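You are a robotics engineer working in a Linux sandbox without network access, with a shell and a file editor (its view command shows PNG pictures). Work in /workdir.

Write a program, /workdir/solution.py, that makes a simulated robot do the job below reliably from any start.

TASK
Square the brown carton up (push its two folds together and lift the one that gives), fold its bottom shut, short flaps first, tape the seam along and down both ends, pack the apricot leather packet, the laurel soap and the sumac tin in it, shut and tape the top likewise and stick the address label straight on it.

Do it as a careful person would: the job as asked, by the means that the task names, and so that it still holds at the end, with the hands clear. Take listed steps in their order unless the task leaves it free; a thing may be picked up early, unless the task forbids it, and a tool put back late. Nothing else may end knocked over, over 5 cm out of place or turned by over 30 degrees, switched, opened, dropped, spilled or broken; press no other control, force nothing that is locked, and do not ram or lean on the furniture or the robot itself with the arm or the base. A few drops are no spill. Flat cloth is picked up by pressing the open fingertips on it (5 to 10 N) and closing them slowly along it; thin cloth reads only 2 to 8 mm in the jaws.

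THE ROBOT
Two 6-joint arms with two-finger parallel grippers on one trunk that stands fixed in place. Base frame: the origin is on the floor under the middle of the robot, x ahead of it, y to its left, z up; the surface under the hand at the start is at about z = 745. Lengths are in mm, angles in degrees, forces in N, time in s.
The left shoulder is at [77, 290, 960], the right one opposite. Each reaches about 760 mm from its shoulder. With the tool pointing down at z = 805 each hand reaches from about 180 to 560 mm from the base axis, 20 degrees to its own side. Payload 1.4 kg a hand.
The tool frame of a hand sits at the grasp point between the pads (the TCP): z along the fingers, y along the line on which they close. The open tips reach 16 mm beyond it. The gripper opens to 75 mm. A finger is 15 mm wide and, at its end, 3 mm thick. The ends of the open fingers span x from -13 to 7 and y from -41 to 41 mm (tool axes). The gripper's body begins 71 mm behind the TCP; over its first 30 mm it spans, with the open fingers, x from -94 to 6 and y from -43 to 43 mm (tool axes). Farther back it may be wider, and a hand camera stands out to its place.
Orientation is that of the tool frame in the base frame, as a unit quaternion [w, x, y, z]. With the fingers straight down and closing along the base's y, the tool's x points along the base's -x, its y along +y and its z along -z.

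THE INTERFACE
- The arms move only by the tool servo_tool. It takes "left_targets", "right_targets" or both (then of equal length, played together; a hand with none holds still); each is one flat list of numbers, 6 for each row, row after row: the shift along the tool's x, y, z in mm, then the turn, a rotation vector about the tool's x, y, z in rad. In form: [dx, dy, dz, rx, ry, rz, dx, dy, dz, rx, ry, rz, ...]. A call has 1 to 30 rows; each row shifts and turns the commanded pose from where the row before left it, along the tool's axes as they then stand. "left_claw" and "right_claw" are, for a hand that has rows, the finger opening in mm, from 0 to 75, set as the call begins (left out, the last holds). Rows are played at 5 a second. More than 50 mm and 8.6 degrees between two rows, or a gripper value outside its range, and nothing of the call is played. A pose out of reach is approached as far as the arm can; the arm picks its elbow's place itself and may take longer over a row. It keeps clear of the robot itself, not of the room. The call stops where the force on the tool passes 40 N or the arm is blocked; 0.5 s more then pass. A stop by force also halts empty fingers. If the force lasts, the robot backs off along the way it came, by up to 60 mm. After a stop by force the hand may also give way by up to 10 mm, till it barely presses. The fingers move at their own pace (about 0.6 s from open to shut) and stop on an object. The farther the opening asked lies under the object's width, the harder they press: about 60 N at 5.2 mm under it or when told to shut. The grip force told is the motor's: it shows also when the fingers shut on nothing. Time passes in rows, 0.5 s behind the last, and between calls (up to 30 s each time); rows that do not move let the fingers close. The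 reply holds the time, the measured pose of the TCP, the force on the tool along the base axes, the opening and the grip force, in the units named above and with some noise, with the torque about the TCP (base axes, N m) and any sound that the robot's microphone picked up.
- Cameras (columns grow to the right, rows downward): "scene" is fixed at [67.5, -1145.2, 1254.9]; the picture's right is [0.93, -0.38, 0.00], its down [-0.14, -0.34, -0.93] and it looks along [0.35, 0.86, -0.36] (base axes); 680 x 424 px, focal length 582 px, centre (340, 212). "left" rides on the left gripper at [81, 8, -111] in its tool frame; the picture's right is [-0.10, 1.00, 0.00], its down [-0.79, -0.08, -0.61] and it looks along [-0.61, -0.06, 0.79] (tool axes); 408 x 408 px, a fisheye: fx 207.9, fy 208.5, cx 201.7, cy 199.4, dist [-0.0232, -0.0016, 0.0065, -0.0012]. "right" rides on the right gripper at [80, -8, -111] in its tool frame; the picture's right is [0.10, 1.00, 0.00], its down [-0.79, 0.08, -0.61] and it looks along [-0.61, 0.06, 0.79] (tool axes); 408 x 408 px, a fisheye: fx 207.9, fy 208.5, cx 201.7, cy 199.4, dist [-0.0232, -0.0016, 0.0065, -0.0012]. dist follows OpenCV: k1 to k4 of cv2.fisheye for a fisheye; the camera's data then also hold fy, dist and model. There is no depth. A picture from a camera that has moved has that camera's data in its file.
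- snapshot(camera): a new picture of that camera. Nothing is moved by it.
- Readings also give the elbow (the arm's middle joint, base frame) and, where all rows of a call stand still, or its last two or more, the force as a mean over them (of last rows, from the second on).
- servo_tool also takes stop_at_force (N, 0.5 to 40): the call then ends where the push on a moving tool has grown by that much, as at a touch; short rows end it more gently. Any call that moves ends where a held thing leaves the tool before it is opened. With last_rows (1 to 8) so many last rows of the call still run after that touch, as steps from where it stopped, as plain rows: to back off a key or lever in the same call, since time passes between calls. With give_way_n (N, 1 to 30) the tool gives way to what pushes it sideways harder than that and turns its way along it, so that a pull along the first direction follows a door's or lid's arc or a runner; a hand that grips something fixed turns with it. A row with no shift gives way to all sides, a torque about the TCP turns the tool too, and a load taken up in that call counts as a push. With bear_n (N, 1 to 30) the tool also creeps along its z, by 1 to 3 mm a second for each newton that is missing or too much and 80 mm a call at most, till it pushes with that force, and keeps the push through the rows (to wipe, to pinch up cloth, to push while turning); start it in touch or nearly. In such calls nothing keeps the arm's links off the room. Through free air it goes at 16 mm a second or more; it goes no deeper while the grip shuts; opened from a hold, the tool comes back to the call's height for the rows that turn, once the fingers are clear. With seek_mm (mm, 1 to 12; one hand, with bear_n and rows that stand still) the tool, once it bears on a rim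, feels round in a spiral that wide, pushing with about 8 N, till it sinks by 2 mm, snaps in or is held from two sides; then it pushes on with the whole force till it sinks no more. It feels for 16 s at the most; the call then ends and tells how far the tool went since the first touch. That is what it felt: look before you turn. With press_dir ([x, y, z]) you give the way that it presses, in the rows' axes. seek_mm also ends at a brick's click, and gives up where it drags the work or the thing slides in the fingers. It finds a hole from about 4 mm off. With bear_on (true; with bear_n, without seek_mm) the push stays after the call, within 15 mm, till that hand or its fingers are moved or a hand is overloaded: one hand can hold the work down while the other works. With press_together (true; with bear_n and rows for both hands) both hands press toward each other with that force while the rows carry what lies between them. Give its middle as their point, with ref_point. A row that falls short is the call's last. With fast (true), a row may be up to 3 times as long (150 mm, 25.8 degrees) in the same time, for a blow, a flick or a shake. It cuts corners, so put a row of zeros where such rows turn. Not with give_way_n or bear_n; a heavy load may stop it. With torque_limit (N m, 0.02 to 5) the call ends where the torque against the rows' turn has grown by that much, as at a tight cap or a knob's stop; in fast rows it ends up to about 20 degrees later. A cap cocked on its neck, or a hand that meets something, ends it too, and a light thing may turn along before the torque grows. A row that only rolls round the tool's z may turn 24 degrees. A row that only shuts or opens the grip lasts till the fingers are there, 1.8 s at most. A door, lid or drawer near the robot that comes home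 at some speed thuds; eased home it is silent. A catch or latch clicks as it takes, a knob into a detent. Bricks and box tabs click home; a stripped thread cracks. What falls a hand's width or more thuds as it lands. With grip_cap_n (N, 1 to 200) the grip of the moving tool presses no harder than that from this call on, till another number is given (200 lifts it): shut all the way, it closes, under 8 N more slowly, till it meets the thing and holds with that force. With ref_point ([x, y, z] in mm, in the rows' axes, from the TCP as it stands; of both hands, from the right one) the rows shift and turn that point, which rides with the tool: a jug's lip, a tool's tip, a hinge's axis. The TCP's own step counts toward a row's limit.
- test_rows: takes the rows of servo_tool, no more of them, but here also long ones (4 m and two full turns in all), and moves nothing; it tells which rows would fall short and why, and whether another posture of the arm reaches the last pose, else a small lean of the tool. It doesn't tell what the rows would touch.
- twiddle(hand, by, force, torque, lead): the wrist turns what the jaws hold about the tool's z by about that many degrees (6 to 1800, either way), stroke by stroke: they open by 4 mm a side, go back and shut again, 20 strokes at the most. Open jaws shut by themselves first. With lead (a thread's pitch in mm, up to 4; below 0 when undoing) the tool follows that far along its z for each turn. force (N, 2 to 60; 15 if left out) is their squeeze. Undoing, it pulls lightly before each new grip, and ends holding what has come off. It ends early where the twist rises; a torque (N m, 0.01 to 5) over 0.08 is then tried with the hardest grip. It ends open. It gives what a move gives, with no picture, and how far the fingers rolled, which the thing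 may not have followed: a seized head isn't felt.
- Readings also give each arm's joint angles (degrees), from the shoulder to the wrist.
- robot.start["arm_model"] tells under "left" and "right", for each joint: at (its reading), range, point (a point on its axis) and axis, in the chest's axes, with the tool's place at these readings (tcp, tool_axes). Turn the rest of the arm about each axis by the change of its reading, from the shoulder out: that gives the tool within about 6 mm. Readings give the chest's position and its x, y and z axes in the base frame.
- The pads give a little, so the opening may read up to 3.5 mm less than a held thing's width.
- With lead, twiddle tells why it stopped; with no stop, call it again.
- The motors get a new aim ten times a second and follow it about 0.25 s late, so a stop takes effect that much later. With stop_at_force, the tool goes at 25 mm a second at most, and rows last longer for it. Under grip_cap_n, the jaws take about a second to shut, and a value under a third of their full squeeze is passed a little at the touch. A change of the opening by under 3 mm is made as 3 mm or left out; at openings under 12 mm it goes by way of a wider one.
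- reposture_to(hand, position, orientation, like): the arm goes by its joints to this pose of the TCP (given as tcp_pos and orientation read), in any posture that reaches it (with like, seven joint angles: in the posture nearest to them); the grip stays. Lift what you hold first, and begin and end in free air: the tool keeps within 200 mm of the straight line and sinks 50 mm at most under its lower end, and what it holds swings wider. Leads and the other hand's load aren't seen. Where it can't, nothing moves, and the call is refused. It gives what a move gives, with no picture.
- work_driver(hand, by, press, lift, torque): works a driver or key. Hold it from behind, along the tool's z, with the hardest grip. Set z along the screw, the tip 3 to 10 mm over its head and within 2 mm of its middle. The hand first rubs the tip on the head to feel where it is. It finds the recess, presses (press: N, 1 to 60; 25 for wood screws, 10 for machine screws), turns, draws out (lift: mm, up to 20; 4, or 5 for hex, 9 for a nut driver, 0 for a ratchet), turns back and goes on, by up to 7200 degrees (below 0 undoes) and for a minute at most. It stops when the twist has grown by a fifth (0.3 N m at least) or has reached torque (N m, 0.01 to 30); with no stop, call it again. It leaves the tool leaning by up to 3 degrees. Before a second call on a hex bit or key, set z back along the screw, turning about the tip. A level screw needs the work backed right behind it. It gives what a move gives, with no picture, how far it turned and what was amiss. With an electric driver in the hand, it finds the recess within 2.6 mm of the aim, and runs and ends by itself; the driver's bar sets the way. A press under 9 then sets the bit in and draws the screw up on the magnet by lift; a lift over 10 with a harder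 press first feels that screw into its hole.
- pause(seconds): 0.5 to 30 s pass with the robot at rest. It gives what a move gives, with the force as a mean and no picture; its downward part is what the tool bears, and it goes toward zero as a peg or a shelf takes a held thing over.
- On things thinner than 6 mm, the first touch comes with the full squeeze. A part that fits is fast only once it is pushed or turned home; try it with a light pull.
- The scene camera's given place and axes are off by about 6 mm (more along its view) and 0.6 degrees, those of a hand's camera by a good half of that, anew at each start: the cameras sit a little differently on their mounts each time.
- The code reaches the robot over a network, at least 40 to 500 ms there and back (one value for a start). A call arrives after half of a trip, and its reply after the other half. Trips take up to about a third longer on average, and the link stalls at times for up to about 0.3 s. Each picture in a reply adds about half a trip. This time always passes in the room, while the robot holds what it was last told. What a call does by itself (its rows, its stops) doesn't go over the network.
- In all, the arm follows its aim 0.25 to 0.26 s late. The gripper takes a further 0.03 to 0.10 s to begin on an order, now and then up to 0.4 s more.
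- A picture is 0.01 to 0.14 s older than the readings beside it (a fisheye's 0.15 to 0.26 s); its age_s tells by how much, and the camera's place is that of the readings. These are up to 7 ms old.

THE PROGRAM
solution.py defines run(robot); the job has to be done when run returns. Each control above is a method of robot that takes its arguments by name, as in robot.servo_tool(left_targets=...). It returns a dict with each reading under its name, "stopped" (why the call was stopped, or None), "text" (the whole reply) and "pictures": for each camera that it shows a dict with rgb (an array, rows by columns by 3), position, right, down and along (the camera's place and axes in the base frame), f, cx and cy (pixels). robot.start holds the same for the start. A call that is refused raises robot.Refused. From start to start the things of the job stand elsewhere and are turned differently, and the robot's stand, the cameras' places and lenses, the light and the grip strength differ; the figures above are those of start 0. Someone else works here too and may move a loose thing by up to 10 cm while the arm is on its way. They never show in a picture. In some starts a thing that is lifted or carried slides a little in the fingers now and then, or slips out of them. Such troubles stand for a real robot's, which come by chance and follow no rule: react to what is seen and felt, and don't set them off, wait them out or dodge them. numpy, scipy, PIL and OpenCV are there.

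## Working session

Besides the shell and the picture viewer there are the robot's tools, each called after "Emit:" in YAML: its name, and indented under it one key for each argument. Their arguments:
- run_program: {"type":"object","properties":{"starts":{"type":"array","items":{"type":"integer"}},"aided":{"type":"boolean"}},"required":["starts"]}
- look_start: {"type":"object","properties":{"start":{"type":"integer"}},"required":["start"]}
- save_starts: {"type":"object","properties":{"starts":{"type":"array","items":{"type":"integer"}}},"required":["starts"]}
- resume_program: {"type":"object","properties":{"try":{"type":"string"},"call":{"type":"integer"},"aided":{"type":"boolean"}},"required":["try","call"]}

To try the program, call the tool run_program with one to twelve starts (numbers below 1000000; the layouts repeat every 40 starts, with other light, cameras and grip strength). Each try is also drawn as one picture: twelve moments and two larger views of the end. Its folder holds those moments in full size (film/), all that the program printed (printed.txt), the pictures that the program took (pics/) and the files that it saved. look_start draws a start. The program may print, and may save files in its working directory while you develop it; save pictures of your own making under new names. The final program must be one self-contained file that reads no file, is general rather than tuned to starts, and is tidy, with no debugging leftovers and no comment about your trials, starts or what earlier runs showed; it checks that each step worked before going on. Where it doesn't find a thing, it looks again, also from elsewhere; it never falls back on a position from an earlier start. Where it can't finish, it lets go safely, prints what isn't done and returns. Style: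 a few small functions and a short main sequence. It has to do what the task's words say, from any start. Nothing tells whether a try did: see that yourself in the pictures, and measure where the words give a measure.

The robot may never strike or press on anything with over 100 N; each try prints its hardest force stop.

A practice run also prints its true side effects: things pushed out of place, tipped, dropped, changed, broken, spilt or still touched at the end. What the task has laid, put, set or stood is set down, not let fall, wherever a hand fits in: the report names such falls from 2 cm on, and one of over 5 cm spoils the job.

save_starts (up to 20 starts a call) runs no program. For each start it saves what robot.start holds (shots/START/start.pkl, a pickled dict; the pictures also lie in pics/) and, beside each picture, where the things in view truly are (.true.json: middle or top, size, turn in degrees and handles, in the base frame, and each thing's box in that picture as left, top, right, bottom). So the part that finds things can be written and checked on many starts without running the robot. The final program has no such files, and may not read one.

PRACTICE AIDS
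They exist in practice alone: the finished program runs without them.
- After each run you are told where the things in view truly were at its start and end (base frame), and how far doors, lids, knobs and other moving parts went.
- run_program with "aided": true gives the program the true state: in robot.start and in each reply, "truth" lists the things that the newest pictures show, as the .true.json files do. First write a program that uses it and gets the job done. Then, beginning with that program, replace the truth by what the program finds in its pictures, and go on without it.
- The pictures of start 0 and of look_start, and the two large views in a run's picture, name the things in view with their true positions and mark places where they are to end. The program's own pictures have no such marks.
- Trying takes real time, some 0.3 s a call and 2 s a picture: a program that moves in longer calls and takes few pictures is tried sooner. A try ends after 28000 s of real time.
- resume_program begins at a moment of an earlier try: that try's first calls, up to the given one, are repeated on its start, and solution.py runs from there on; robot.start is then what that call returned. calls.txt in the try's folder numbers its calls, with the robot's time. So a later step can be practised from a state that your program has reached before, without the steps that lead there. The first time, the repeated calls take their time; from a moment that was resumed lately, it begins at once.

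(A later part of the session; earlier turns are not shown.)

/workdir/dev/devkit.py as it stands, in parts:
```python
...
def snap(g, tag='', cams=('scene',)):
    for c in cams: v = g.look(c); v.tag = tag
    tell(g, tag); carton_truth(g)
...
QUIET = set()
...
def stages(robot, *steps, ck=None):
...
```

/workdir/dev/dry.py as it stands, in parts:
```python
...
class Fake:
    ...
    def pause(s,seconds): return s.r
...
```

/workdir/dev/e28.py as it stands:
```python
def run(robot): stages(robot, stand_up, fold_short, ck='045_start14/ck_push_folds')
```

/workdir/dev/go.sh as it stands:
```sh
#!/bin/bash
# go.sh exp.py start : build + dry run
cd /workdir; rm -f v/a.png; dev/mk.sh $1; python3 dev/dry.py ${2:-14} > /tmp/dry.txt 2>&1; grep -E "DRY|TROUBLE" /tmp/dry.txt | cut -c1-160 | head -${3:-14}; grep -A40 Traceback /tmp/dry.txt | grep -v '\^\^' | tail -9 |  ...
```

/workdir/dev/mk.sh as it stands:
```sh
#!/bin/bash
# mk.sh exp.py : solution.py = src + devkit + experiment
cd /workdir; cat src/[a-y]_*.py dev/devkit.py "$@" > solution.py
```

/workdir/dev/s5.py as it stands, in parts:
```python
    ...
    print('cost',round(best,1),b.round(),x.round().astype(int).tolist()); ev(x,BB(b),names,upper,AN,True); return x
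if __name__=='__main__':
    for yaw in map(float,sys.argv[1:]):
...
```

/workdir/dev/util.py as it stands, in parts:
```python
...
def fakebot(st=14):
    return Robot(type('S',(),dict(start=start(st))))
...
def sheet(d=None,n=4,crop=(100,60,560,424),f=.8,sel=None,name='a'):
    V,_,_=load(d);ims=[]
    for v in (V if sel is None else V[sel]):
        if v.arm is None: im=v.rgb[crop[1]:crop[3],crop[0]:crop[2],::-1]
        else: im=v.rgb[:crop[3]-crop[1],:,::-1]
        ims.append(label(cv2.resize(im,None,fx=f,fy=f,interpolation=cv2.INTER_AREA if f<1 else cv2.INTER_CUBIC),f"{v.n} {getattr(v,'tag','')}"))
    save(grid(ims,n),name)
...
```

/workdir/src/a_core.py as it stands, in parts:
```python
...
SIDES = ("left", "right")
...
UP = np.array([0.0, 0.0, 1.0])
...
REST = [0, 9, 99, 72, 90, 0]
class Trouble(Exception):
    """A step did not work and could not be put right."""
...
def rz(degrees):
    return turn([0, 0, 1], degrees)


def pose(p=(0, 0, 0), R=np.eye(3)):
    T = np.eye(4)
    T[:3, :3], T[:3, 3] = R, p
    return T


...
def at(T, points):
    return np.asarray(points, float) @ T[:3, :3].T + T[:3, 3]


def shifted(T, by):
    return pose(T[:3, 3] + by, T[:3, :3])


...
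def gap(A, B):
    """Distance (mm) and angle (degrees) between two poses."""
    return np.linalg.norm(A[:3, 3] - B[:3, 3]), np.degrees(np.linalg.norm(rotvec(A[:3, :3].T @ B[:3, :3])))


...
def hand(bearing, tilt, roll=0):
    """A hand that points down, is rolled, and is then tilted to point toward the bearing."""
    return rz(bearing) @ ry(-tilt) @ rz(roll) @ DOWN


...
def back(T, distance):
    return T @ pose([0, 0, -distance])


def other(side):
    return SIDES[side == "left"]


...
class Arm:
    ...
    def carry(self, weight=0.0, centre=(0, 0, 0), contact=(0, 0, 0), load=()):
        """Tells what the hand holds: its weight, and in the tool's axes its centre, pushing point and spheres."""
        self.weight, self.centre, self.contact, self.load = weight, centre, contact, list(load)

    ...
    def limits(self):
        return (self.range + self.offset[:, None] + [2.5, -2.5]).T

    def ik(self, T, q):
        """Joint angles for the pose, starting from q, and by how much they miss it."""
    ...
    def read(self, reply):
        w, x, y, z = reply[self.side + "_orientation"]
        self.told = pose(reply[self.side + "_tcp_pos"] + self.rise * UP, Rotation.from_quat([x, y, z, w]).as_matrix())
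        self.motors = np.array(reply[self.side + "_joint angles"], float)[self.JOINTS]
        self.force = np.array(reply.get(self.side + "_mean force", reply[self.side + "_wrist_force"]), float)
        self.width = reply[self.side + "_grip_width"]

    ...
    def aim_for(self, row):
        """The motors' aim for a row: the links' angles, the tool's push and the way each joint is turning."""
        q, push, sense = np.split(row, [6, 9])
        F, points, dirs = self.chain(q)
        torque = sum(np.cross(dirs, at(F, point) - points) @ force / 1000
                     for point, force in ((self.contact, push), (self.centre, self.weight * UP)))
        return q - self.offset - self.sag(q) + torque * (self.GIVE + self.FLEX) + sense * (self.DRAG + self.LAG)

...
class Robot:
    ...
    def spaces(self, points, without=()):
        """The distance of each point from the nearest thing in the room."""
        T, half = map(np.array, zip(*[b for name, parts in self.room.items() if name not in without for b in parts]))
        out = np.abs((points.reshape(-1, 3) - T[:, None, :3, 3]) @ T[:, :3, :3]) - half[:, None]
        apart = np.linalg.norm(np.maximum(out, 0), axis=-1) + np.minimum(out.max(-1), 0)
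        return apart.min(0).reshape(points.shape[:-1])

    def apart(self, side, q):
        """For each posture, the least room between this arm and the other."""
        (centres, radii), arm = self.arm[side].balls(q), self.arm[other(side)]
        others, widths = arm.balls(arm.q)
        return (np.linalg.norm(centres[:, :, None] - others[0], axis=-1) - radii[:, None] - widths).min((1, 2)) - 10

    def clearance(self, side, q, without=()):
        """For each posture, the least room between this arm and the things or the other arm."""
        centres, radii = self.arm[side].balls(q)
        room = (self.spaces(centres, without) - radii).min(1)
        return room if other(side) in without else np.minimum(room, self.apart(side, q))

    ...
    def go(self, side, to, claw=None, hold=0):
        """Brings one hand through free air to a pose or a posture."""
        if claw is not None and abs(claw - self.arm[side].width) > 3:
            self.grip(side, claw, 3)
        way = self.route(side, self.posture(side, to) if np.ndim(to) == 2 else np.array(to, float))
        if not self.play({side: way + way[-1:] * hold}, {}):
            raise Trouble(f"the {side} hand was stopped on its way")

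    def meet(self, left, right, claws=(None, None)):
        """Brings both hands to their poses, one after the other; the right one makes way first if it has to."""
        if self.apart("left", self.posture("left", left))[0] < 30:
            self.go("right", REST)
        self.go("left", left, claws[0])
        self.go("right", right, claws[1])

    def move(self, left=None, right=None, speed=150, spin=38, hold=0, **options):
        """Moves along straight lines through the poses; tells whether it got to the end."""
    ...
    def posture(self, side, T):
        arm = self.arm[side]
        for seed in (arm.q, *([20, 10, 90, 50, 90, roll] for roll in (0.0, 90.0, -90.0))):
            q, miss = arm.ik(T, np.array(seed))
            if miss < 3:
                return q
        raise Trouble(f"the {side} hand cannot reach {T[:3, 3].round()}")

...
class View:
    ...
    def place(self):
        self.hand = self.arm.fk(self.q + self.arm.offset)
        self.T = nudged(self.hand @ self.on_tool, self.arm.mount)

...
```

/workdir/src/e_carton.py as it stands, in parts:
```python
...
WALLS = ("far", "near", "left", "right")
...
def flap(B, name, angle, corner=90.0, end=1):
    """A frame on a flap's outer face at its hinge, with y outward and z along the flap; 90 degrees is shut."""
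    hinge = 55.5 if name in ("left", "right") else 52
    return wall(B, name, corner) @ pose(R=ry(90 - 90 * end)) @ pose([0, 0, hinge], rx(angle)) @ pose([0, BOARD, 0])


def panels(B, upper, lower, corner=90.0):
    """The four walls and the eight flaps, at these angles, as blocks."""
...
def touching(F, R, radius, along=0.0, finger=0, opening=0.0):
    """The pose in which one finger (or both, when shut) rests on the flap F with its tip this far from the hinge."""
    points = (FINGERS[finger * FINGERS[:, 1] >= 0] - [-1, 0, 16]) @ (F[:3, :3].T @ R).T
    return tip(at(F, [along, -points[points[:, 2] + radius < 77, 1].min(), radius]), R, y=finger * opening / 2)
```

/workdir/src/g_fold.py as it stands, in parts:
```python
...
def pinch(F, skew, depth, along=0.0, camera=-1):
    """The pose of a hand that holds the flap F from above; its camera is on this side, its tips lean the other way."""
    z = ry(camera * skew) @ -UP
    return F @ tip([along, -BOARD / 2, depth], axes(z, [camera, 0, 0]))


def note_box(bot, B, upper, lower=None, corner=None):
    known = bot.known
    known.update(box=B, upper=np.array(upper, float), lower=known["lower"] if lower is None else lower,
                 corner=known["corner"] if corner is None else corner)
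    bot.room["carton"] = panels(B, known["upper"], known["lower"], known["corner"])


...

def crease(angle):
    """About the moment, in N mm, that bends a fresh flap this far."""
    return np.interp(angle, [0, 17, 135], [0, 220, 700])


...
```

```bash
cd /workdir; head -30 runs/052_start14/printed.txt
cd dev; python3 -c "
from util import *
sheet(n=4,crop=(220,40,520,340),f=1.0)"
```

```text
2.7
130 in l [330. -85. 977.] e[ 2. -1. -2.] a1 P[-0.4  0.7  1.2] w3 r [569. -58. 986.] e[-0. -0. -1.] a0 P[ 0.  -0.   0.1] w44
      soap[ 360 -362  766]y-90t0 B93 Bb-30 Bt-0 C[ 463 -139  877]y16t90 Fb0 L87 Lb3 Lt0 R87 Rb-0 Rt0 acket[402 391 760]y-169t0 c tin[ 460 -366  763]y-94t0 label[427 255 825]y-169t0
132 0 l [330. -85. 977.] e[ 2. -1. -2.] a1 P[-0.4  0.7  1.2] w3 r [559. -60. 988.] e[-0.  0. -2.] a0 P[-0.3 -0.3  0.4] w44
     Rb1
134 10 l [331. -84. 976.] e[ 3.  1. -3.] a1 P[1.7 0.6 0.7] w3 r [540. -62. 989.] e[-4. -0. -2.] a1 P[-1.3 -0.4 -0.6] w44
     B94 C[ 460 -139  877]y16t90 L86 R86 Rb12
136 20 l [331. -84. 976.] e[ 3.  1. -3.] a1 P[3.2 0.6 0.3] w3 r [528. -62. 984.] e[-3.  1. -4.] a1 P[-2.8 -0.8 -1.7] w45
     B95 C[ 459 -138  876]y16t90 Ft0 L85 R85 Rb21
138 35 l [330. -84. 976.] e[ 2.  0. -3.] a1 P[3.5 0.8 0.5] w3 r [516. -63. 980.] e[ 0.  0. -3.] a1 P[-4.3 -1.2 -1.8] w45
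     C[ 458 -138  876]y16t90 Rb31
140 50 l [330. -85. 976.] e[ 2.  0. -3.] a1 P[2.9 0.7 0.4] w3 r [501. -65. 968.] e[-3. -2. -5.] a1 P[-3.1 -0.6 -3.4] w45
     C[ 458 -138  876]y17t90 Rb51
  call 141 STOP ['right hand out of reach, approached as far as the arm can: row 1 (row 1: the arm would meet the other arm; short by 4.0 mm and 0.0 degrees)']
142 70 l [330. -85. 976.] e[ 2. -0. -3.] a1 P[2.6 0.6 0.4] w3 r [499. -66. 964.] e[-4. -2. -7.] a2 P[-2.8 -0.5 -3.4] w45
     Rb56
  call 143 STOP ['left hand out of reach, approached as far as the arm can: row 5 (row 5: the arm would meet the other arm; short by 4.0 mm and 1.0 degrees)']
144 90 l [330. -85. 976.] e[ 1. -1. -3.] a0 P[0.4 0.3 0.5] w3 r [490. -67. 943.] e[ 4. -5.  5.] a1 P[ 1.8  2.  -9.4] w44
     Rb81
146 105 l [329. -86. 977.] e[ 0. -1. -2.] a1 P[-1.6 -0.   0.6] w3 r [493. -67. 938.] e[ 7. -8. 15.] a3 P[  3.4   3.1 -10.7] w44
     B93 C[ 463 -136  876]y16t90 L87 R87 Rb86
148 120 l [328. -86. 977.] e[-0. -1. -2.] a1 P[-3.  -0.4  0.6] w3 r [499. -64. 906.] e[ 9. -8. -3.] a3 P[ 2.   1.9 -5.2] w44
     Bt1 C[ 462 -135  876]y17t90 Rb123
150 135 l [329. -85. 977.] e[ 1. -0. -2.] a1 P[-4.8 -0.5  0.9] w3 r [505. -62. 898.] e[  8. -10.   2.] a3 P[ 4.6  3.  -6.4] w44
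     C[ 464 -134  876]y17t90 Fb1 Lb2 Rb133
152 150 l [332. -84. 978.] e[ 3.  1. -1.] a1 P[-6.1 -1.4  0.4] w3 r [516. -60. 898.] e[  9. -10.  13.] a3 P[ 6.   3.3 -6.1] w44
     C[ 467 -133  877]y17t90 Rb140
154 held l [331. -85. 977.] e[ 2. -0. -2.] a1 P[-8.2 -1.   1.5] w3 r [525. -59. 899.] e[17. -8. 13.] a4 P[ 7.8  3.9 -7.8] w44
     C[ 467 -133  876]y17t90 Fb2 Rb150
  call 156 STOP ['right hand out of reach, approached as far as the arm can: row 1 (row 1: the arm would meet the other arm; short by 8.0 mm and 1.0 degrees)']
```

View /workdir/v/a.png

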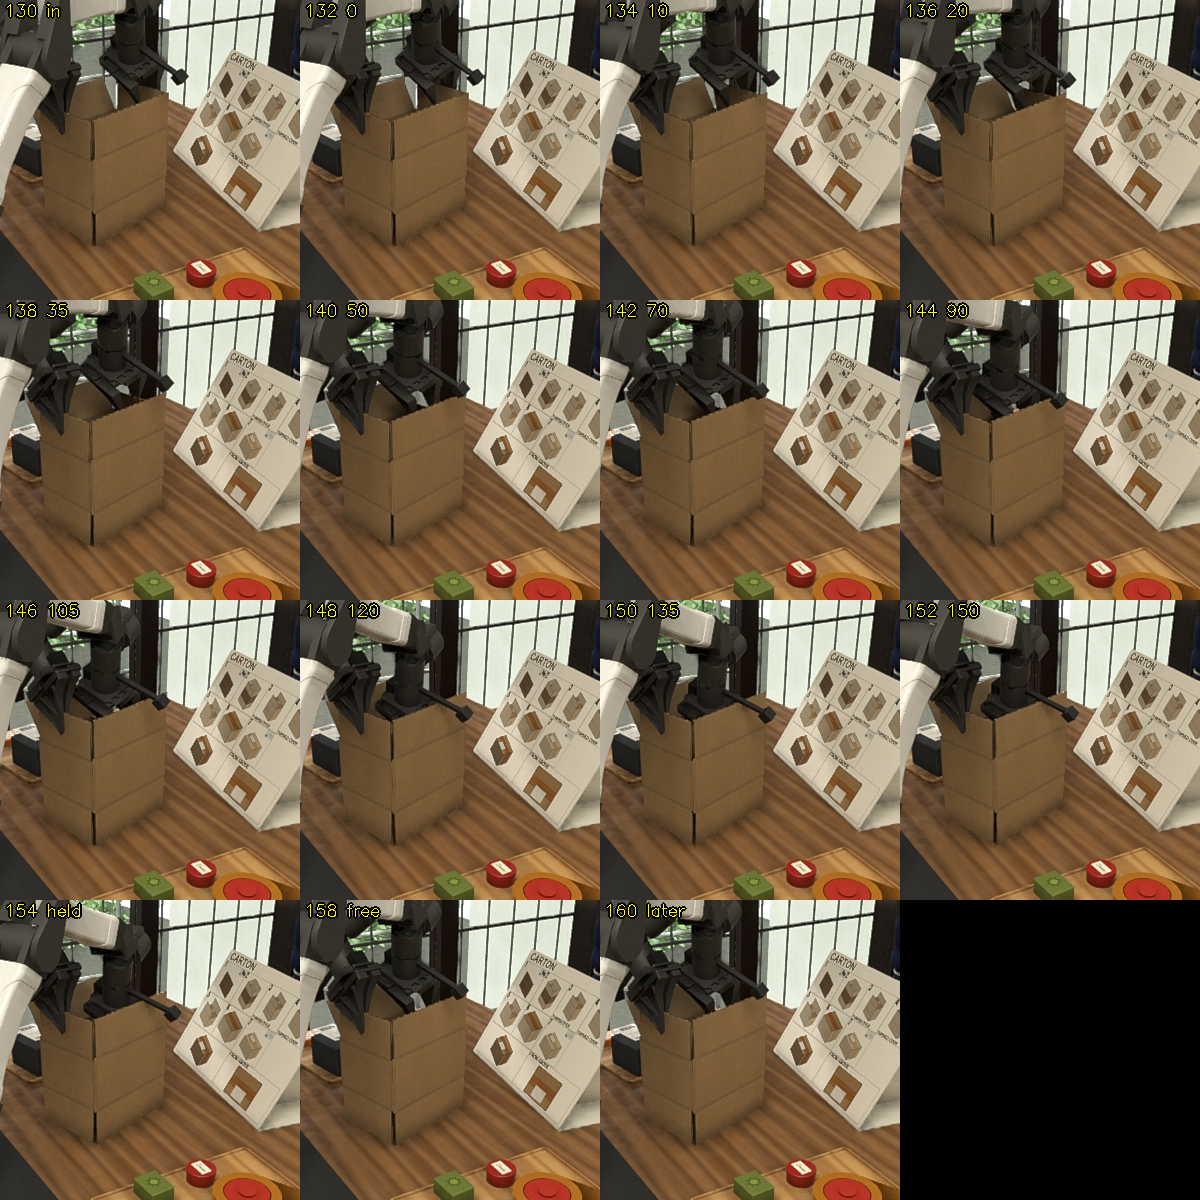

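```bash
cd /workdir/dev; cat > s9.py <<'EOF'
from util import *
g=fakebot(14)
print(g.arm['left'].range.tolist())
for z in (875.5,804.3):
  B=pose([435,-70,z],rz(14))
  for side,name,sg in (('left','left',-1),('right','right',1)):
    g.arm[side].width=60
    for tilt in (35,45,55,65,75):
      out=[]
      for a in (-29 if side=='left' and z>850 else 0,30,60,90):
        up=[92,92,a,a]; P=panels(B,up,(0,0,0,0) if z>850 else (90,90,90,90)); del P[4+WALLS.index(name)]
        g.room['c']=P
        T=touching(flap(B,name,a),B[:3,:3]@hand(sg*90,tilt),58)
        try:
            q=g.posture(side,T); lo,hi=g.arm[side].limits(); out.append((q.round().astype(int).tolist(),round(g.clearance(side,q,SIDES)[0])))
        except Trouble: out.append(None)
      print(z,side,tilt,out)
EOF
python3 s9.py
```

```text
[[-148.0, 173.0], [-88.0, 118.0], [2.0, 175.0], [-88.0, 88.0], [2.0, 178.0], [-118.0, 118.0]]
875.5 left 35 [([29, 16, 88, 50, 65, -41], 59), ([36, 28, 69, 55, 68, -34], 55), ([38, 32, 67, 52, 69, -32], 34), ([39, 34, 71, 46, 70, -32], 9)]
875.5 left 45 [([27, 11, 98, 38, 57, -40], 58), ([34, 20, 85, 39, 62, -33], 54), ([36, 24, 84, 35, 63, -31], 35), ([37, 27, 86, 30, 63, -30], 9)]
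875.5 left 55 [([24, 7, 109, 24, 49, -37], 57), ([31, 15, 98, 22, 55, -30], 52), ([33, 19, 97, 18, 56, -28], 35), ([34, 22, 99, 12, 57, -27], 9)]
875.5 left 65 [([21, 4, 119, 6, 42, -31], 56), ([29, 11, 110, 3, 48, -25], 52), ([31, 16, 109, -2, 50, -23], 34), ([32, 20, 111, -7, 51, -22], 9)]
875.5 left 75 [([19, 4, 129, -17, 36, -22], 55), ([26, 11, 121, -19, 43, -17], 51), ([29, 16, 120, -24, 45, -16], 34), ([30, 21, 120, -30, 46, -15], 8)]
875.5 right 35 [None, None, ([19, 34, 63, 80, 55, -84], 34), ([20, 33, 70, 73, 55, -82], 9)]
875.5 right 45 [None, None, ([15, 34, 66, 80, 45, -89], 35), ([16, 33, 72, 72, 45, -87], 9)]
875.5 right 55 [None, None, ([11, 35, 68, 81, 35, -95], 35), ([13, 35, 74, 73, 35, -92], 9)]
875.5 right 65 [None, None, ([8, 39, 67, 86, 26, -104], 34), ([10, 38, 74, 77, 25, -100], 9)]
875.5 right 75 [None, None, None, None]
804.3 left 35 [([33, 23, 92, 39, 67, -37], 58), ([36, 28, 85, 39, 68, -34], 55), ([38, 33, 82, 36, 69, -32], 34), ([39, 36, 83, 32, 70, -32], 9)]
804.3 left 45 [([30, 18, 103, 24, 60, -36], 57), ([34, 23, 98, 23, 62, -33], 54), ([36, 27, 96, 20, 63, -31], 35), ([37, 31, 96, 15, 63, -30], 9)]
804.3 left 55 [([28, 15, 114, 8, 52, -33], 56), ([31, 19, 109, 6, 55, -30], 52), ([33, 24, 107, 2, 56, -28], 35), ([34, 28, 108, -3, 57, -27], 9)]
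804.3 left 65 [([25, 14, 123, -11, 45, -28], 55), ([29, 18, 119, -13, 48, -25], 52), ([31, 23, 117, -17, 50, -23], 34), ([32, 28, 117, -22, 51, -22], 9)]
804.3 left 75 [([23, 16, 132, -34, 39, -19], 54), ([26, 21, 128, -36, 43, -17], 51), ([29, 26, 125, -40, 45, -16], 34), ([30, 32, 124, -45, 46, -15], 8)]
804.3 right 35 [([11, 35, 71, 76, 55, -94], 58), ([16, 34, 74, 71, 55, -88], 55), ([19, 34, 79, 64, 55, -84], 34), ([20, 35, 83, 58, 55, -82], 9)]
804.3 right 45 [([7, 37, 71, 78, 45, -99], 57), ([12, 35, 75, 72, 45, -93], 54), ([15, 35, 80, 64, 45, -89], 35), ([16, 36, 84, 57, 45, -87], 9)]
804.3 right 55 [([4, 41, 70, 83, 36, -107], 56), ([8, 38, 75, 75, 35, -100], 52), ([11, 37, 80, 66, 35, -95], 35), ([13, 39, 85, 58, 35, -92], 9)]
804.3 right 65 [None, ([5, 43, 73, 82, 26, -110], 52), ([8, 42, 79, 72, 26, -104], 34), ([10, 43, 83, 63, 25, -100], 9)]
804.3 right 75 [None, None, None, ([7, 50, 78, 75, 16, -114], 8)]
```

```bash
cd /workdir/dev; cat > s10.py <<'EOF'
from util import *
import sys
g=fakebot(14); L,R=g.arm['left'],g.arm['right']
def crease(a,name): return np.interp(a,[0,30,135],[0,290,380])*(1 if name in('far','near') else 1.47)
def margin(arm,q):
    lo,hi=arm.limits(); return min(np.minimum(q-lo,hi-q).min(),(q[2]-25)/2)
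def evaluate(B,lower,name,upper,angles,Tof,side,held,heldT,skip,W=(3,0),finger=0,show=False,down=0):
    arm,oth=g.arm[side],g.arm[other(side)]; arm.width,oth.width=W[1],W[0]
    try: qo=g.posture(oth.side,heldT); q=g.posture(side,Tof(angles[0]))
    except Trouble: return 500
    P=panels(B,upper,lower); g.room['c']=[p for j,p in enumerate(P) if j not in skip]
    clo=g.clearance(oth.side,qo,SIDES)[0]; pen=max(0,8-margin(oth,qo))*2+max(0,12-clo); worst=99; out=[(round(clo),round(margin(oth,qo)))]
    k=WALLS.index(name)
    for a in angles:
        up=[a if n==name else u for n,u in zip(WALLS,upper)]; P=panels(B,up,lower); F=flap(B,name,a); T=Tof(a)
        q,miss=arm.ik(T,q); push=-F[:3,1]*crease(a-upper[k],name)/58
        g.room['c']=[p for j,p in enumerate(P) if j!=4+k and (j!=k or a<60) and not (k>1 and a>60 and j in (4,5,2,3,9-k+2*(upper[5-k]>80)*0+0) )]
        cl=g.clearance(side,q,SIDES)[0]
        qc=arm.aim_for(np.r_[q,push,np.zeros(6)]); oth.q=oth.aim_for(np.r_[qo,-push*[1,1,0]-down*UP,np.zeros(6)])
        ap=g.apart(side,qc)[0]+10; oth.q=qo; ap=min(ap,g.apart(side,q)[0]+10); jm=min(margin(arm,q),margin(arm,qc)+2)
        pen+=miss*3+max(0,9-jm)*2+max(0,16-cl)*.7+max(0,22-ap)*.7
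        pad=ci=0
        if finger:
            pad=finger*T[:3,1]@F[:3,1]
            g.room['c']=[P[4+k]]; ci=g.spaces(at(T,[(x_,-finger*W[1]/2,z) for x_,z in ((4,16),(-6,16),(5,-20),(-40,-20),(5,-50))])).min()
            pen+=max(0,(.25 if a<80 else -1)-pad)*60+max(0,10-ci)
        worst=min(worst,cl+6,ap); out.append((round(cl),round(ap),round(jm))+((round(pad,1),round(ci)) if finger else ()))
    if show: print('   ',out)
    return pen-min(worst,30)*.5
BOXES=[(pose([435,-70,875.5],rz(14)),(0,0,0,0),-29),(pose([435,-70,804.3],rz(14)),(90,90,90,90),0)]
def lin(B,name,x,finger=0,W=0,r=58):
    def T(a):
        s=np.clip(a/125,0,1); p=x[0:4]*(1-s)+x[4:8]*s
        return touching(flap(B,name,a),B[:3,:3]@hand(*p[:3]),r,p[3],finger,W)
    return T
def far(x,show=False):
    return sum(evaluate(B,lo,'far',[0,0,b,0],(-8,20,50,75,100,127),lin(B,'far',x,-1,44),'right','near',pinch(flap(B,'near',0),x[8],38,x[9],1),(5,1),(3,44),-1,show) for B,lo,b in BOXES)+abs(x[3])*.1+abs(x[7])*.1+abs(x[9])*.1+np.abs(x[:3]-x[4:7]).sum()*.05
def near(x,show=False):
    return sum(evaluate(B,lo,'near',[95,0,b,0],(-8,20,50,75,100,127),lin(B,'near',x),'right','left',pinch(flap(B,'left',b),28,38,0),(6,2),(3,0),0,show) for B,lo,b in BOXES)+abs(x[3])*.1+abs(x[7])*.1+np.abs(x[:3]-x[4:7]).sum()*.05
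def opt(f,x,sc,n=400):
    x=np.array(x,float); rng=np.random.default_rng(1); best=f(x)
    for i in range(n):
        y=x+rng.normal(0,1,x.shape)*sc*rng.choice([.3,1,2])*(rng.random(x.shape)<.4); c=f(y)
        if c<best: best,x=c,y
    print(f.__name__,'cost',round(best,1),x.round().astype(int).tolist()); f(x,True)
if __name__=='__main__':
  if sys.argv[1]=='far':
    x=[37,32,44,20,58,25,37,0,45,0]; far(np.array(x,float),True); opt(far,x,[8,5,10,5]*2+[5,6],900)
  else:
    opt(near,[41,45,-30,0,41,42,-30,0],[8,5,10,5]*2,500)
EOF
(timeout 500 python3 s10.py far > /tmp/far.txt 2>&1 &) ; timeout 500 python3 s10.py near; sleep 45; cat /tmp/far.txt
```

```text
near cost -24.1 [11, 54, -33, 3, 14, 57, -13, 21]
    [(49, 40), (56, 101, 33), (45, 92, 37), (30, 82, 37), (23, 78, 36), (24, 75, 33), (27, 75, 29)]
    [(23, 26), (21, 50, 19), (27, 37, 24), (30, 29, 26), (23, 29, 26), (24, 27, 24), (27, 34, 22)]
    [(10, 36), (41, 60, 15, np.float64(0.8), 20), (43, 41, 22, np.float64(1.0), 36), (38, 11, 26, np.float64(0.9), 32), (31, 17, 29, np.float64(0.5), 26), (10, 26, 30, np.float64(0.1), 27), (-6, 32, 29, np.float64(-0.4), 30)]
    [(18, 42), (41, 69, 23, np.float64(0.8), 20), (43, 39, 29, np.float64(1.0), 36), (38, 8, 33, np.float64(0.9), 32), (31, 14, 35, np.float64(0.5), 26), (10, 26, 35, np.float64(0.1), 27), (-6, 35, 34, np.float64(-0.4), 30)]
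far cost -13.0 [48, 37, 17, 5, 65, 28, 28, 13, 51, -4]
    [(11, 40), (25, 77, 11, np.float64(0.8), 16), (33, 56, 19, np.float64(0.9), 30), (35, 26, 24, np.float64(0.8), 26), (24, 28, 28, np.float64(0.5), 24), (16, 39, 29, np.float64(0.0), 27), (15, 52, 29, np.float64(-0.4), 31)]
    [(12, 45), (25, 93, 21, np.float64(0.8), 16), (33, 55, 27, np.float64(0.9), 30), (35, 23, 31, np.float64(0.8), 26), (24, 24, 34, np.float64(0.5), 24), (16, 39, 35, np.float64(0.0), 27), (15, 52, 34, np.float64(-0.4), 31)]
```

```bash
cd /workdir; python3 - <<'EOF'
s=open('src/g_fold.py').read()
s=s[:s.index('def crease(angle)')]
s+='''def hold_flap(bot, name, skew, camera):
    """Pinches an upper flap with the left hand, to keep the carton in its place."""
    known = bot.known
    grip = pinch(flap(known["box"], name, known["upper"][WALLS.index(name)], known["corner"]), skew, 38, 0, camera)
    bot.meet(back(grip, 60), REST, (34, None))
    bot.move(left=grip, speed=60)
    if bot.grip("left", 0, 5, grip_cap_n=30) < 1.5:
        raise Trouble(f"the {name} flap is not between the fingers")


def let_go(bot, side, width=34, away=60):
    bot.move(**{side: bot.arm[side].goal, side + "_push": 0 * UP})
    bot.grip(side, width, grip_cap_n=200)
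    bot.move(**{side: back(bot.arm[side].goal, away)})
    bot.arm[side].carry()


def bend(bot, side, name, to, first, last, opening=0, finger=0, bear=0):
    """Pushes a flap inward against the other hand; first and last tell the hand's bearing, tilt, roll and place."""
    def hands(angle, moment=0):
        F = flap(B, name, angle, corner)
        *turns, along = np.array(first) + np.clip(angle / to, 0, 1) * np.subtract(last, first)
        push = -moment / 58 * F[:3, 1]
        return {side: touching(F, B[:3, :3] @ hand(*turns), 58, along, finger, opening), side + "_push": push,
                other(side): holder.goal, other(side) + "_push": -push * [0.8, 0.8, 0] - bear * UP}

    B, corner, upper = (bot.known[key] for key in ("box", "corner", "upper"))
    holder, k = bot.arm[other(side)], WALLS.index(name)
    bot.arm[side].carry(contact=(-1, finger * opening / 2, 14))
    bot.go(side, back(hands(upper[k] - 9)[side], 40), opening)
    bot.move(**hands(upper[k] - 9), speed=60)
    for angle in np.linspace(upper[k], to, int((to - upper[k]) / 16) + 2):
        moment = np.interp(angle - upper[k], [0, 25, 135], [0, 270, 360]) * (1.47 if k > 1 else 1)
        if not bot.move(**hands(angle, moment), speed=45):
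            raise Trouble(f"the {name} flap does not fold")
        snap(bot, f"{name} {angle:.0f}")
    bot.move(**hands(to, moment), hold=3)
    snap(bot, "held")
    upper[k] = to - 30
    note_box(bot, B, upper)
    return [hands(to - 40), hands(to - 75)]


def fold_short(bot):
    """Folds the short flaps in so far that they stay level; each is pushed straight against the other hand."""
    hold_flap(bot, "near", 51, 1)
    for hands in bend(bot, "right", "far", 124, (48, 37, 17, 5), (65, 28, 28, 13), 44, -1):
        bot.move(**hands)
    bot.move(right=shifted(bot.arm["right"].goal, 30 * UP))
    let_go(bot, "left")
    hold_flap(bot, "left", 28, -1)
    for hands in bend(bot, "right", "near", 124, (11, 54, -33, 3), (14, 57, -13, 21)):
        bot.move(**hands)
    snap(bot, "free")


def fold_long(bot):
    """Folds the long flaps down over the short ones; they spring back a third of the way."""
    bend(bot, "right", "right", 90, (45, 50, 0, 0), (45, 42, 0, 0))
    bot.move(right=bot.arm["right"].goal, right_push=-12 * UP)
    let_go(bot, "left")
    free = bend(bot, "left", "left", 90, (-90, 45, 0, 0), (-90, 55, 0, 0), 50, bear=12)[0]
    bot.move(left=free["left"], left_push=0 * UP, right=shifted(free["right"], 45 * UP), right_push=0 * UP, speed=60)
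    bot.move(left=back(free["left"], 40), right=back(bot.arm["right"].goal, 40))
    snap(bot, "free")
'''
open('src/g_fold.py','w').write(s)
EOF
echo "def run(robot): stages(robot, fold_short, fold_long, ck='051_start14/ck_stand_up')" > dev/e28.py
sed -i 's/r\[h+._grip_width.\]=s.K\[h\].width=s.w\[h\]/r[h+"_grip_width"]=s.K[h].width=max(s.w[h],3)/' dev/dry.py; dev/go.sh dev/e28.py 14 20
```

```text
DRY: call 193 arms body-body 11 [437. -27. 973.] [436. -82. 965.]
DRY: call 194 arms body-body 9 [438. -31. 960.] [436. -82. 965.]
DRY: call 195 arms body-body 10 [439. -32. 953.] [436. -82. 965.]
built
```

```bash
cd /workdir; sed -i 's/(45, 50, 0, 0), (45, 42, 0, 0))/(45, 50, 0, 0), (72, 56, 0, 0))/; s/(-90, 45, 0, 0), (-90, 55, 0, 0)/(-90, 45, 0, 0), (-90, 62, 0, 0)/' src/g_fold.py; dev/go.sh dev/e28.py 14 20
```

```text
built
```

Emit:
resume_program:
  try: "051_start14"
  call: 121
  aided: true

```text
start 14: the program ran to its end; ended at 442 s after 116 calls; force stops 0; side effects: parcel front bottom is still touched; picture: runs/053_start14/film.png
truly, at the start (base frame, mm): apricot leather packet middle [402.0, 390.0, 760.0], turned -170.0 degrees; brown carton inside top [446.0, -24.0, 823.0], turned -90.0 degrees; laurel soap middle [360.0, -362.0, 766.0], turned -90.0 degrees; sumac tin middle [460.0, -366.0, 763.0], turned -94.0 degrees; address label middle [427.0, 255.0, 825.0], turned -170.0 degrees; brown carton back bottom flap middle [402.0, -174.0, 756.0], turned to 0.0 degrees (shut 90.0, open 0.0); brown carton right bottom flap middle [406.0, -209.0, 749.0], turned to -0.0 degrees (shut 90.0, open 0.0); brown carton left bottom flap middle [406.0, 11.0, 753.0], turned to 0.0 degrees (shut 90.0, open 0.0); label feeder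 middle [433.0, 222.0, 787.0], turned -170.0 degrees; brown carton front bottom flap middle [402.0, -24.0, 747.0], turned to 0.0 degrees (shut 90.0, open 0.0); brown carton back wall middle [496.0, -173.0, 756.0], turned to 178.0 degrees (shut 90.0, open 0.0); brown carton right wall middle [496.0, -209.0, 749.0], turned to 2.0 degrees (shut 90.0, open 0.0); brown carton left wall middle [495.0, 12.0, 753.0], turned to 2.0 degrees (shut 90.0, open 0.0); label tray middle [420.0, 297.0, 751.0], turned -170.0 degrees; brown carton back top flap middle [590.0, -173.0, 756.0], turned to 0.0 degrees (shut 90.0, open 0.0); brown carton right top flap middle [586.0, -208.0, 749.0], turned to -0.0 degrees (shut 90.0, open 0.0)
truly, at the end (base frame, mm): brown carton middle [425.0, -40.0, 881.0], turned 28.0 degrees; brown carton inside top [388.0, 29.0, 928.0], turned 28.0 degrees; laurel soap middle [360.0, -362.0, 766.0], turned -90.0 degrees; sumac tin middle [460.0, -366.0, 763.0], turned -94.0 degrees; address label middle [427.0, 255.0, 825.0], turned -169.0 degrees; brown carton front bottom flap middle [417.0, -26.0, 972.0], turned to 20.0 degrees (shut 90.0, open 0.0); brown carton right bottom flap middle [465.0, 77.0, 943.0], turned to 71.0 degrees (shut 90.0, open 0.0); brown carton left bottom flap middle [300.0, -16.0, 969.0], turned to -1.5 degrees (shut 90.0, open 0.0); brown carton back bottom flap middle [368.0, 126.0, 965.0], turned to -30.1 degrees (shut 90.0, open 0.0); brown carton right wall middle [501.0, 86.0, 879.0], turned to 79.1 degrees (shut 90.0, open 0.0); brown carton back wall middle [379.0, 107.0, 876.0], turned to 100.9 degrees (shut 90.0, open 0.0); brown carton left wall middle [303.0, -18.0, 879.0], turned to 79.1 degrees (shut 90.0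, open 0.0); brown carton front top flap middle [424.0, -38.0, 787.0], turned to 6.7 degrees (shut 90.0, open 0.0); brown carton right top flap middle [501.0, 83.0, 789.0], turned to 1.0 degrees (shut 90.0, open 0.0); brown carton back top flap middle [380.0, 104.0, 783.0], turned to 0.5 degrees (shut 90.0, open 0.0); brown carton left top flap middle [303.0, -21.0, 789.0], turned to -1.5 degrees (shut 90.0, open 0.0)
truly, parts that move: brown carton back bottom flap turns from 90 (shut) to 0 (open) degrees: 0 at the start, -56.5 to 0 on the way, -30.1 at the end; brown carton right bottom flap turns from 90 (shut) to 0 (open) degrees: -0 at the start, -0 to 125.7 on the way, 71 at the end; brown carton left bottom flap turns from 90 (shut) to 0 (open) degrees: 0 at the start, -5.4 to 11.1 on the way, -1.5 at the end; brown carton front bottom flap turns from 90 (shut) to 0 (open) degrees: 0 at the start, -4.4 to 36.1 on the way, 20 at the end; brown carton back wall turns from 90 (shut) to 0 (open) degrees: 178 at the start, 86.3 to 178 on the way, 100.9 at the end; brown carton right wall turns from 90 (shut) to 0 (open) degrees: 2 at the start, 2 to 93.7 on the way, 79.1 at the end; brown carton left wall turns from 90 (shut) to 0 (open) degrees: 2 at the start, 2 to 93.7 on the way, 79.1 at the end; brown carton back top flap turns from 90 (shut) to 0 (open) degrees: 0 at the start, -0.4 to 11.6 on the way, 0.5 at the end
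a5 P[  0.7   8.7 -10.5] w0
     B98 Bb-24 Bt9 C[ 446 -120  876]y15t90 Fb32 Ft-2 L82 Lb-2 R82
204 right 90 l [409.  44. 976.] e[ 3. 17. -2.] a4 P[ 0.9 -4.4 -2.2] w3 r [ 447. -110.  955.] e[ 11. -22.  11.] a5 P[  2.    9.  -14.1] w0
     Bt12 C[ 445 -117  876]y15t90 Ft-4
206 held l [409.  44. 977.] e[ 3. 17. -2.] a4 P[ 0.9 -4.4 -2.2] w3 r [ 447. -110.  955.] e[ 11. -22.  11.] a5 P[  2.    9.  -14.2] w0
216 left -28 l [412.  44. 979.] e[ 1. -0. -0.] a0 P[-0.2  0.2  0.6] w50 r [ 416. -117.  884.] e[-20. -29. -60.] a14 P[-0.3  0.7 -0.3] w0
     Bb-22 Bt2 C[416 -37 876]y20t90 Fb16 Ft-0 Lb-1
218 left -13 l [ 421.   11. 1003.] e[  6. -17.  14.] a5 P[-0.4  0.4  1.3] w50 r [ 406. -104.  888.] e[-30. -16. -55.] a13 P[ 0.   0.8 -1.2] w0
220 left 2 l [ 424.  -18. 1013.] e[  5. -28.  19.] a7 P[ 0.1 -0.2  0.9] w50 r [401. -96. 892.] e[-35.  -7. -52.] a13 P[-0.1  0.6 -0.6] w0
     C[416 -38 876]y20t90
222 left 16 l [ 428.  -31. 1013.] e[  4. -26.  21.] a7 P[ 0.2 -0.6 -1.4] w50 r [401. -95. 892.] e[-35.  -7. -52.] a13 P[-0.1  0.6 -0.5] w0
     C[419 -45 876]y20t89 Ft3
224 left 31 l [ 431.  -39. 1012.] e[  3. -19.  25.] a6 P[ 1.1 -2.8 -3.9] w50 r [401. -96. 892.] e[-35.  -7. -52.] a13 P[ 0.1  0.2 -0.5] w0
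     B99 C[423 -56 876]y21t90 Ft9 L81 R81
226 left 46 l [ 435.  -44. 1008.] e[  5. -12.  30.] a5 P[ 0.9 -3.5 -5.2] w50 r [402. -98. 891.] e[-34.  -9. -52.] a12 P[ 0.1  0.  -0.7] w0
     B102 Bb-33 C[432 -72 875]y24t90 Fb24 Ft11 L78 Lb-2 R78 Rb71
228 left 61 l [436. -44. 999.] e[ 4. -3. 30.] a4 P[ 1.2 -4.3 -6.6] w50 r [ 408. -108.  887.] e[-28. -20. -57.] a13 P[-0.3  1.2  0.1] w0
     Bb-50 C[438 -84 873]y25t89 Fb36 Ft19 Lb-5 Lt-2
230 left 75 l [ 445.  -60. 1005.] e[ 11. -13.  47.] a8 P[  1.7  -2.8 -11.6] w50 r [ 410. -112.  886.] e[-26. -24. -58.] a14 P[-0.   1.3 -0.8] w0
     Bb-56 C[441 -87 872]y26t89 Fb26 Lb-3 Rt1
232 left 90 l [ 450.  -67. 1006.] e[ 15. -16.  63.] a12 P[  0.7   0.1 -12.5] w50 r [ 410. -115.  886.] e[-26. -26. -58.] a14 P[ 0.3  0.5 -1.4] w0
     B103 Fb18 L77 Lb-2 R77
234 held l [ 450.  -67. 1006.] e[ 15. -16.  63.] a12 P[  0.7   0.1 -12.5] w50 r [ 410. -115.  886.] e[-26. -26. -58.] a14 P[ 0.3  0.5 -1.4] w0
237 free l [ 428.  -11. 1013.] e[ 5. -8. 13.] a3 P[-0.8  1.6 -0.5] w50 r [ 433. -122. 1011.] e[-1.  0. -0.] a0 P[ 0.4  0.3 -0.4] w0
     B101 Bb-30 Bt0 C[425 -40 881]y28t92 Fb20 Ft7 L79 R79
checkpoint fold_long at call 237
237  l [ 428.  -11. 1013.] e[ 5. -8. 13.] a3 P[-0.8  1.6 -0.5] w50 r [ 433. -122. 1011.] e[-1.  0. -0.] a0 P[ 0.4  0.3 -0.4] w0
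```

```bash
cd /workdir; head -52 runs/053_start14/printed.txt | cut -c1-150; cd dev; python3 -c "
from util import *
sheet(n=6,crop=(220,60,500,330),f=.75,sel=slice(0,24))"
```

```text
131 far -1 l [330. -83. 979.] e[2. 1. 1.] a0 P[-0.1 -0.4 -0.4] w3 r [559. -46. 988.] e[ 1. -1. -1.] a0 P[-0.2 -0.1  0.1] w44
      soap[ 360 -362  766]y-90t0 B92 Bb-30 Bt-0 C[ 464 -138  876]y15t90 Fb0 L88 Lb3 Lt0 R88 Rb1 Rt0 acket[402 391 760]y-169t0 c tin[ 460 -366  763]y-9
133 far 15 l [331. -83. 978.] e[3. 1. 0.] a1 P[ 2.   0.  -0.3] w3 r [534. -51. 987.] e[-3. -0. -3.] a1 P[-2.1 -0.3 -1.1] w45
     B93 C[ 461 -139  877]y16t90 L87 Lb4 R87 Rb16
135 far 30 l [327. -85. 978.] e[-1. -1.  1.] a0 P[3.4 1.3 0.5] w3 r [517. -55. 981.] e[-2.  1. -4.] a1 P[-4.  -1.2 -1.8] w45
     B94 C[ 454 -143  876]y16t90 L86 R86 Rb25
137 far 46 l [327. -85. 978.] e[-1. -2.  1.] a0 P[2.9 1.1 0.5] w3 r [508. -56. 977.] e[ 1.  3. -0.] a1 P[-3.8 -1.2 -3.1] w45
     Rb38
139 far 62 l [327. -86. 978.] e[-2. -2.  1.] a0 P[2.2 0.9 0.4] w3 r [496. -59. 964.] e[-1.  3. -2.] a1 P[-2.6 -1.3 -4. ] w45
     Rb56
141 far 77 l [326. -86. 979.] e[-2. -3.  1.] a0 P[1.3 0.5 0.1] w3 r [489. -60. 949.] e[-1.  4. -3.] a1 P[-1.2 -0.9 -4.8] w44
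     Rb76
143 far 93 l [326. -86. 978.] e[-2. -3.  1.] a1 P[ 0.4  0.2 -0.1] w3 r [489. -62. 941.] e[2. 3. 5.] a1 P[ 1.6  0.6 -8.1] w44
     B93 C[ 456 -143  876]y15t90 Ft1 L87 R87 Rb84
145 far 108 l [325. -87. 979.] e[-3. -4.  1.] a1 P[-0.8  0.5  0.4] w3 r [492. -63. 913.] e[ 3.  4. -7.] a1 P[ 0.5 -0.9 -3.3] w44
     C[ 457 -143  876]y15t90 Rb116
147 far 124 l [325. -87. 979.] e[-3. -3.  1.] a1 P[-2.2  0.2  0.2] w3 r [496. -63. 905.] e[ 3.  4. -1.] a1 P[ 2.4 -0.2 -3.7] w44
     B92 C[ 458 -143  876]y15t90 L88 Lb3 R88 Rb126
149 held l [325. -87. 979.] e[-3. -3.  1.] a1 P[-2.2  0.2  0.2] w3 r [496. -63. 905.] e[ 3.  4. -1.] a1 P[ 2.4 -0.1 -3.7] w44
166 near 4 l [408.  25. 976.] e[ 2. -2. -2.] a0 P[-0.4  0.5  0.5] w3 r [321. -95. 985.] e[-4. -0. -5.] a1 P[ 0.7 -0.2  0.4] w0
     B91 Bb-28 C[ 463 -137  876]y15t90 L89 R89 Rb72
168 near 19 l [410.  26. 976.] e[ 4. -1. -3.] a1 P[-3.1  0.4  1.1] w3 r [337. -92. 981.] e[-3. -3. -7.] a2 P[2.5 0.4 0.1] w0
     B87 C[ 479 -130  876]y16t90 L93 Lb10 R93
170 near 34 l [414.  31. 976.] e[ 7.  4. -3.] a2 P[-5.  -0.5  1.4] w3 r [346. -94. 963.] e[ -9.  -9. -19.] a5 P[ 3.9  1.2 -0.7] w0
     C[ 491 -122  876]y19t90 Fb-1 Lb11
172 near 49 l [417.  34. 976.] e[10.  7. -2.] a3 P[-4.7 -1.1  1. ] w3 r [347. -95. 941.] e[-19. -15. -32.] a8 P[ 4.9  2.  -1.5] w0
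     C[ 498 -117  877]y20t90 Fb-2 Lb5
174 near 64 l [419.  36. 977.] e[12.  9. -2.] a4 P[-4.6 -1.   1.5] w3 r [349. -95. 929.] e[-24. -19. -34.] a9 P[ 5.2  2.6 -3.2] w0
     Bb-27 C[ 502 -113  877]y21t90 Lb1
176 near 79 l [423.  44. 977.] e[17. 17. -2.] a6 P[-4.4 -2.2  1.3] w3 r [361. -88. 929.] e[-19. -15. -22.] a7 P[ 6.8  4.2 -8.2] w0
     Bb-26 C[ 515 -100  876]y24t90 Fb-3
178 near 94 l [429.  50. 977.] e[22. 23. -2.] a8 P[-4.5 -2.8  1.9] w3 r [370. -82. 929.] e[-12. -12.  -8.] a4 P[  7.8   5.8 -11.9] w0
     B86 C[525 -91 877]y25t90 Fb-4 L94 R94
180 near 109 l [432.  55. 977.] e[26. 28. -2.] a9 P[-4.2 -3.2  2.2] w4 r [376. -77. 925.] e[-5. -9.  3.] a1 P[  7.7   6.6 -14.1] w0
     Bb-25 Bt1 C[531 -84 876]y27t90 Ft0
182 near 124 l [437.  58. 977.] e[30. 32. -2.] a10 P[-4.  -3.4  2.7] w3 r [380. -73. 925.] e[ 4. -7. 17.] a3 P[  8.7   8.4 -16.7] w0
     C[536 -79 876]y27t90
184 held l [437.  58. 977.] e[30. 32. -2.] a10 P[-4.  -3.4  2.7] w3 r [380. -73. 925.] e[ 4. -7. 17.] a3 P[  8.3   8.2 -16.3] w0
187 free l [427.  40. 980.] e[20. 14.  1.] a6 P[-4.2 -1.8  1.3] w3 r [358. -84. 965.] e[-7. -5. -8.] a3 P[ 3.3  2.1 -1.6] w0
     B87 Bb-28 C[ 510 -107  878]y21t89 Fb-3 L93 Lb4 R93 Rb71
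checkpoint fold_short at call 187
187  l [427.  40. 980.] e[20. 14.  1.] a6 P[-4.2 -1.8  1.3] w3 r [358. -84. 965.] e[-7. -5. -8.] a3 P[ 3.3  2.1 -1.6] w0
192 right -1 l [414.  29. 978.] e[ 8.  2. -0.] a2 P[-2.   0.1  1.1] w3 r [ 452. -153.  992.] e[-0.  0. -1.] a0 P[-0.4 -0.5  0.4] w0
     B88 C[ 480 -128  877]y16t90 Fb-1 L92 Lb0 R92
194 right 14 l [412.  29. 978.] e[ 6.  2. -1.] a2 P[-0.6 -3.2  0.9] w3 r [ 445. -141.  989.] e[-3. -4. -4.] a2 P[ 0.8  6.  -3.3] w0
     B90 Bb-27 C[ 471 -130  878]y15t90 Fb9 L90 R90 Rb72
196 right 29 l [411.  32. 977.] e[ 5.  5. -2.] a2 P[-0.  -5.4  0.8] w3 r [ 441. -130.  981.] e[-3. -9. -7.] a2 P[-0.2  8.8 -4.8] w0
     B92 Bb-26 Bt2 C[ 463 -129  878]y15t91 Fb16 L88 R88
198 right 44 l [411.  34. 977.] e[ 5.  8. -2.] a2 P[ 0.6 -5.8 -0.3] w3 r [ 441. -125.  969.] e[  0. -16. -12.] a4 P[-1.   8.4 -4.7] w0
     B99 Bb-25 Bt4 C[ 445 -128  876]y15t90 Fb22 L81 Lb-1 R81
200 right 60 l [410.  37. 977.] e[ 4. 10. -2.] a3 P[ 1.  -5.8 -1.2] w3 r [ 445. -122.  961.] e[  6. -22.  -9.] a6 P[-0.3  9.2 -7.5] w0
     Bt7 C[ 445 -124  876]y15t90 Fb24 Ft-1
```

View /workdir/v/a.png

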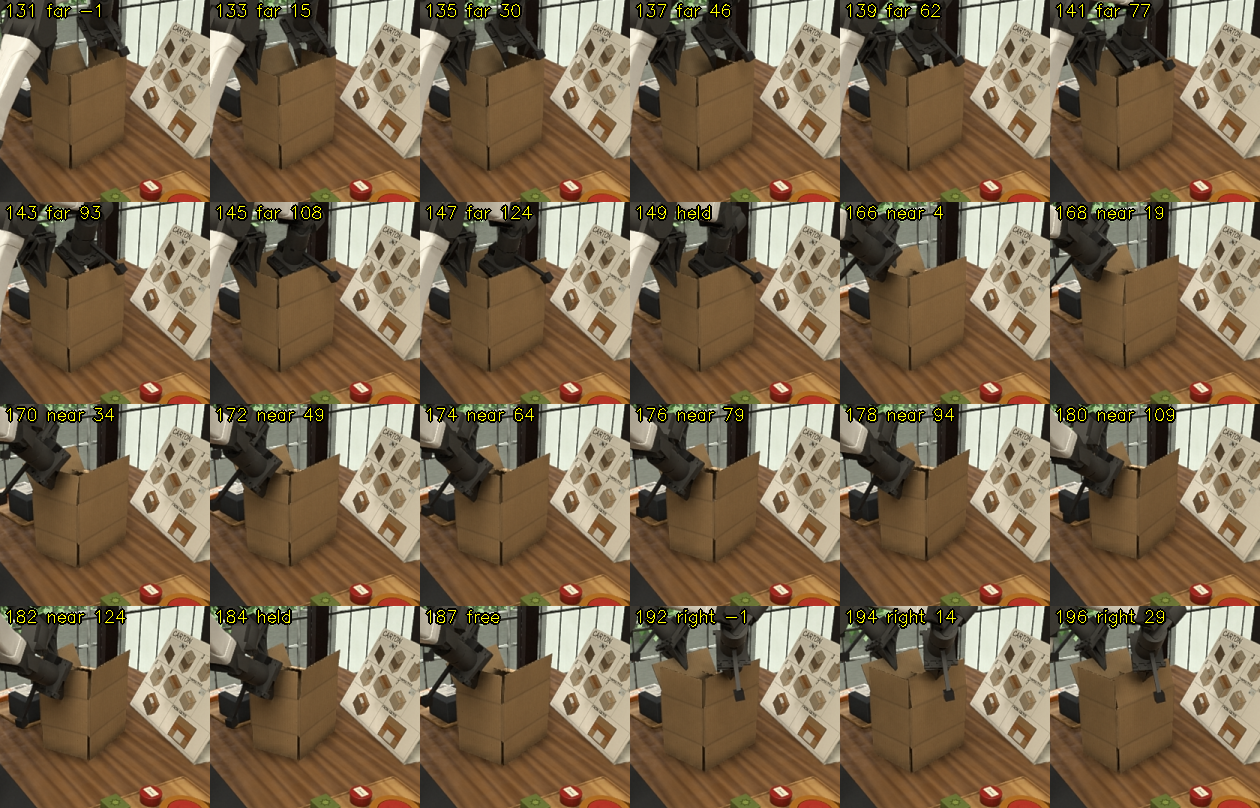

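```bash
cd /workdir
cat > dev/e30.py <<'EOF'
def law(bot):
    def hands(angle, moment=0, r=58):
        F = flap(B, "far", angle, corner)
        *turns, along = np.array(first) + np.clip(angle / 124, 0, 1) * np.subtract(last, first)
        push = -moment / r * F[:3, 1]
        return dict(right=touching(F, B[:3, :3] @ hand(*turns), r, along, -1, 44), right_push=push, left=left.goal, left_push=-push * [.8, .8, 0])
    first, last = (48, 37, 17, 5), (62, 28, 25, 13)
    hold_flap(bot, "near", 51, 1); QUIET.add("left")
    B, corner, left = bot.known["box"], bot.known["corner"], bot.arm["left"]
    bot.arm["right"].carry(contact=(-1, -22, 14))
    bot.go("right", back(hands(-9)["right"], 40), 44)
    bot.move(**hands(-9), speed=60)
    for a in (0, 15, 30, 50, 70, 90): bot.move(**hands(a, np.interp(a, [0, 25], [0, 280])), speed=45)
    for top, r, wait in ((110, 55, 0), (125, 52, 0), (125, 52, 15), (137, 48, 0), (148, 44, 0), (158, 42, 0)):
        for a in (90, (90 + top) / 2, top): bot.move(**hands(a, 280 * (a > 90 or top < 120), r), speed=45)
        snap(bot, f"top {top}")
        if wait: bot.robot.pause(seconds=wait); bot.move(**hands(top, 280, r)); snap(bot, "waited")
        bot.move(**hands(top - 25, 100, r), speed=60); snap(bot, "back")
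        bot.move(**hands(80, 0, r), speed=60)
        bot.move(right=shifted(hands(80, 0, 55)["right"], 28 * UP), speed=60); snap(bot, "free")
def run(robot): stages(robot, law, ck='051_start14/ck_stand_up')
EOF
dev/go.sh dev/e30.py 14 20
```

```text
built
```

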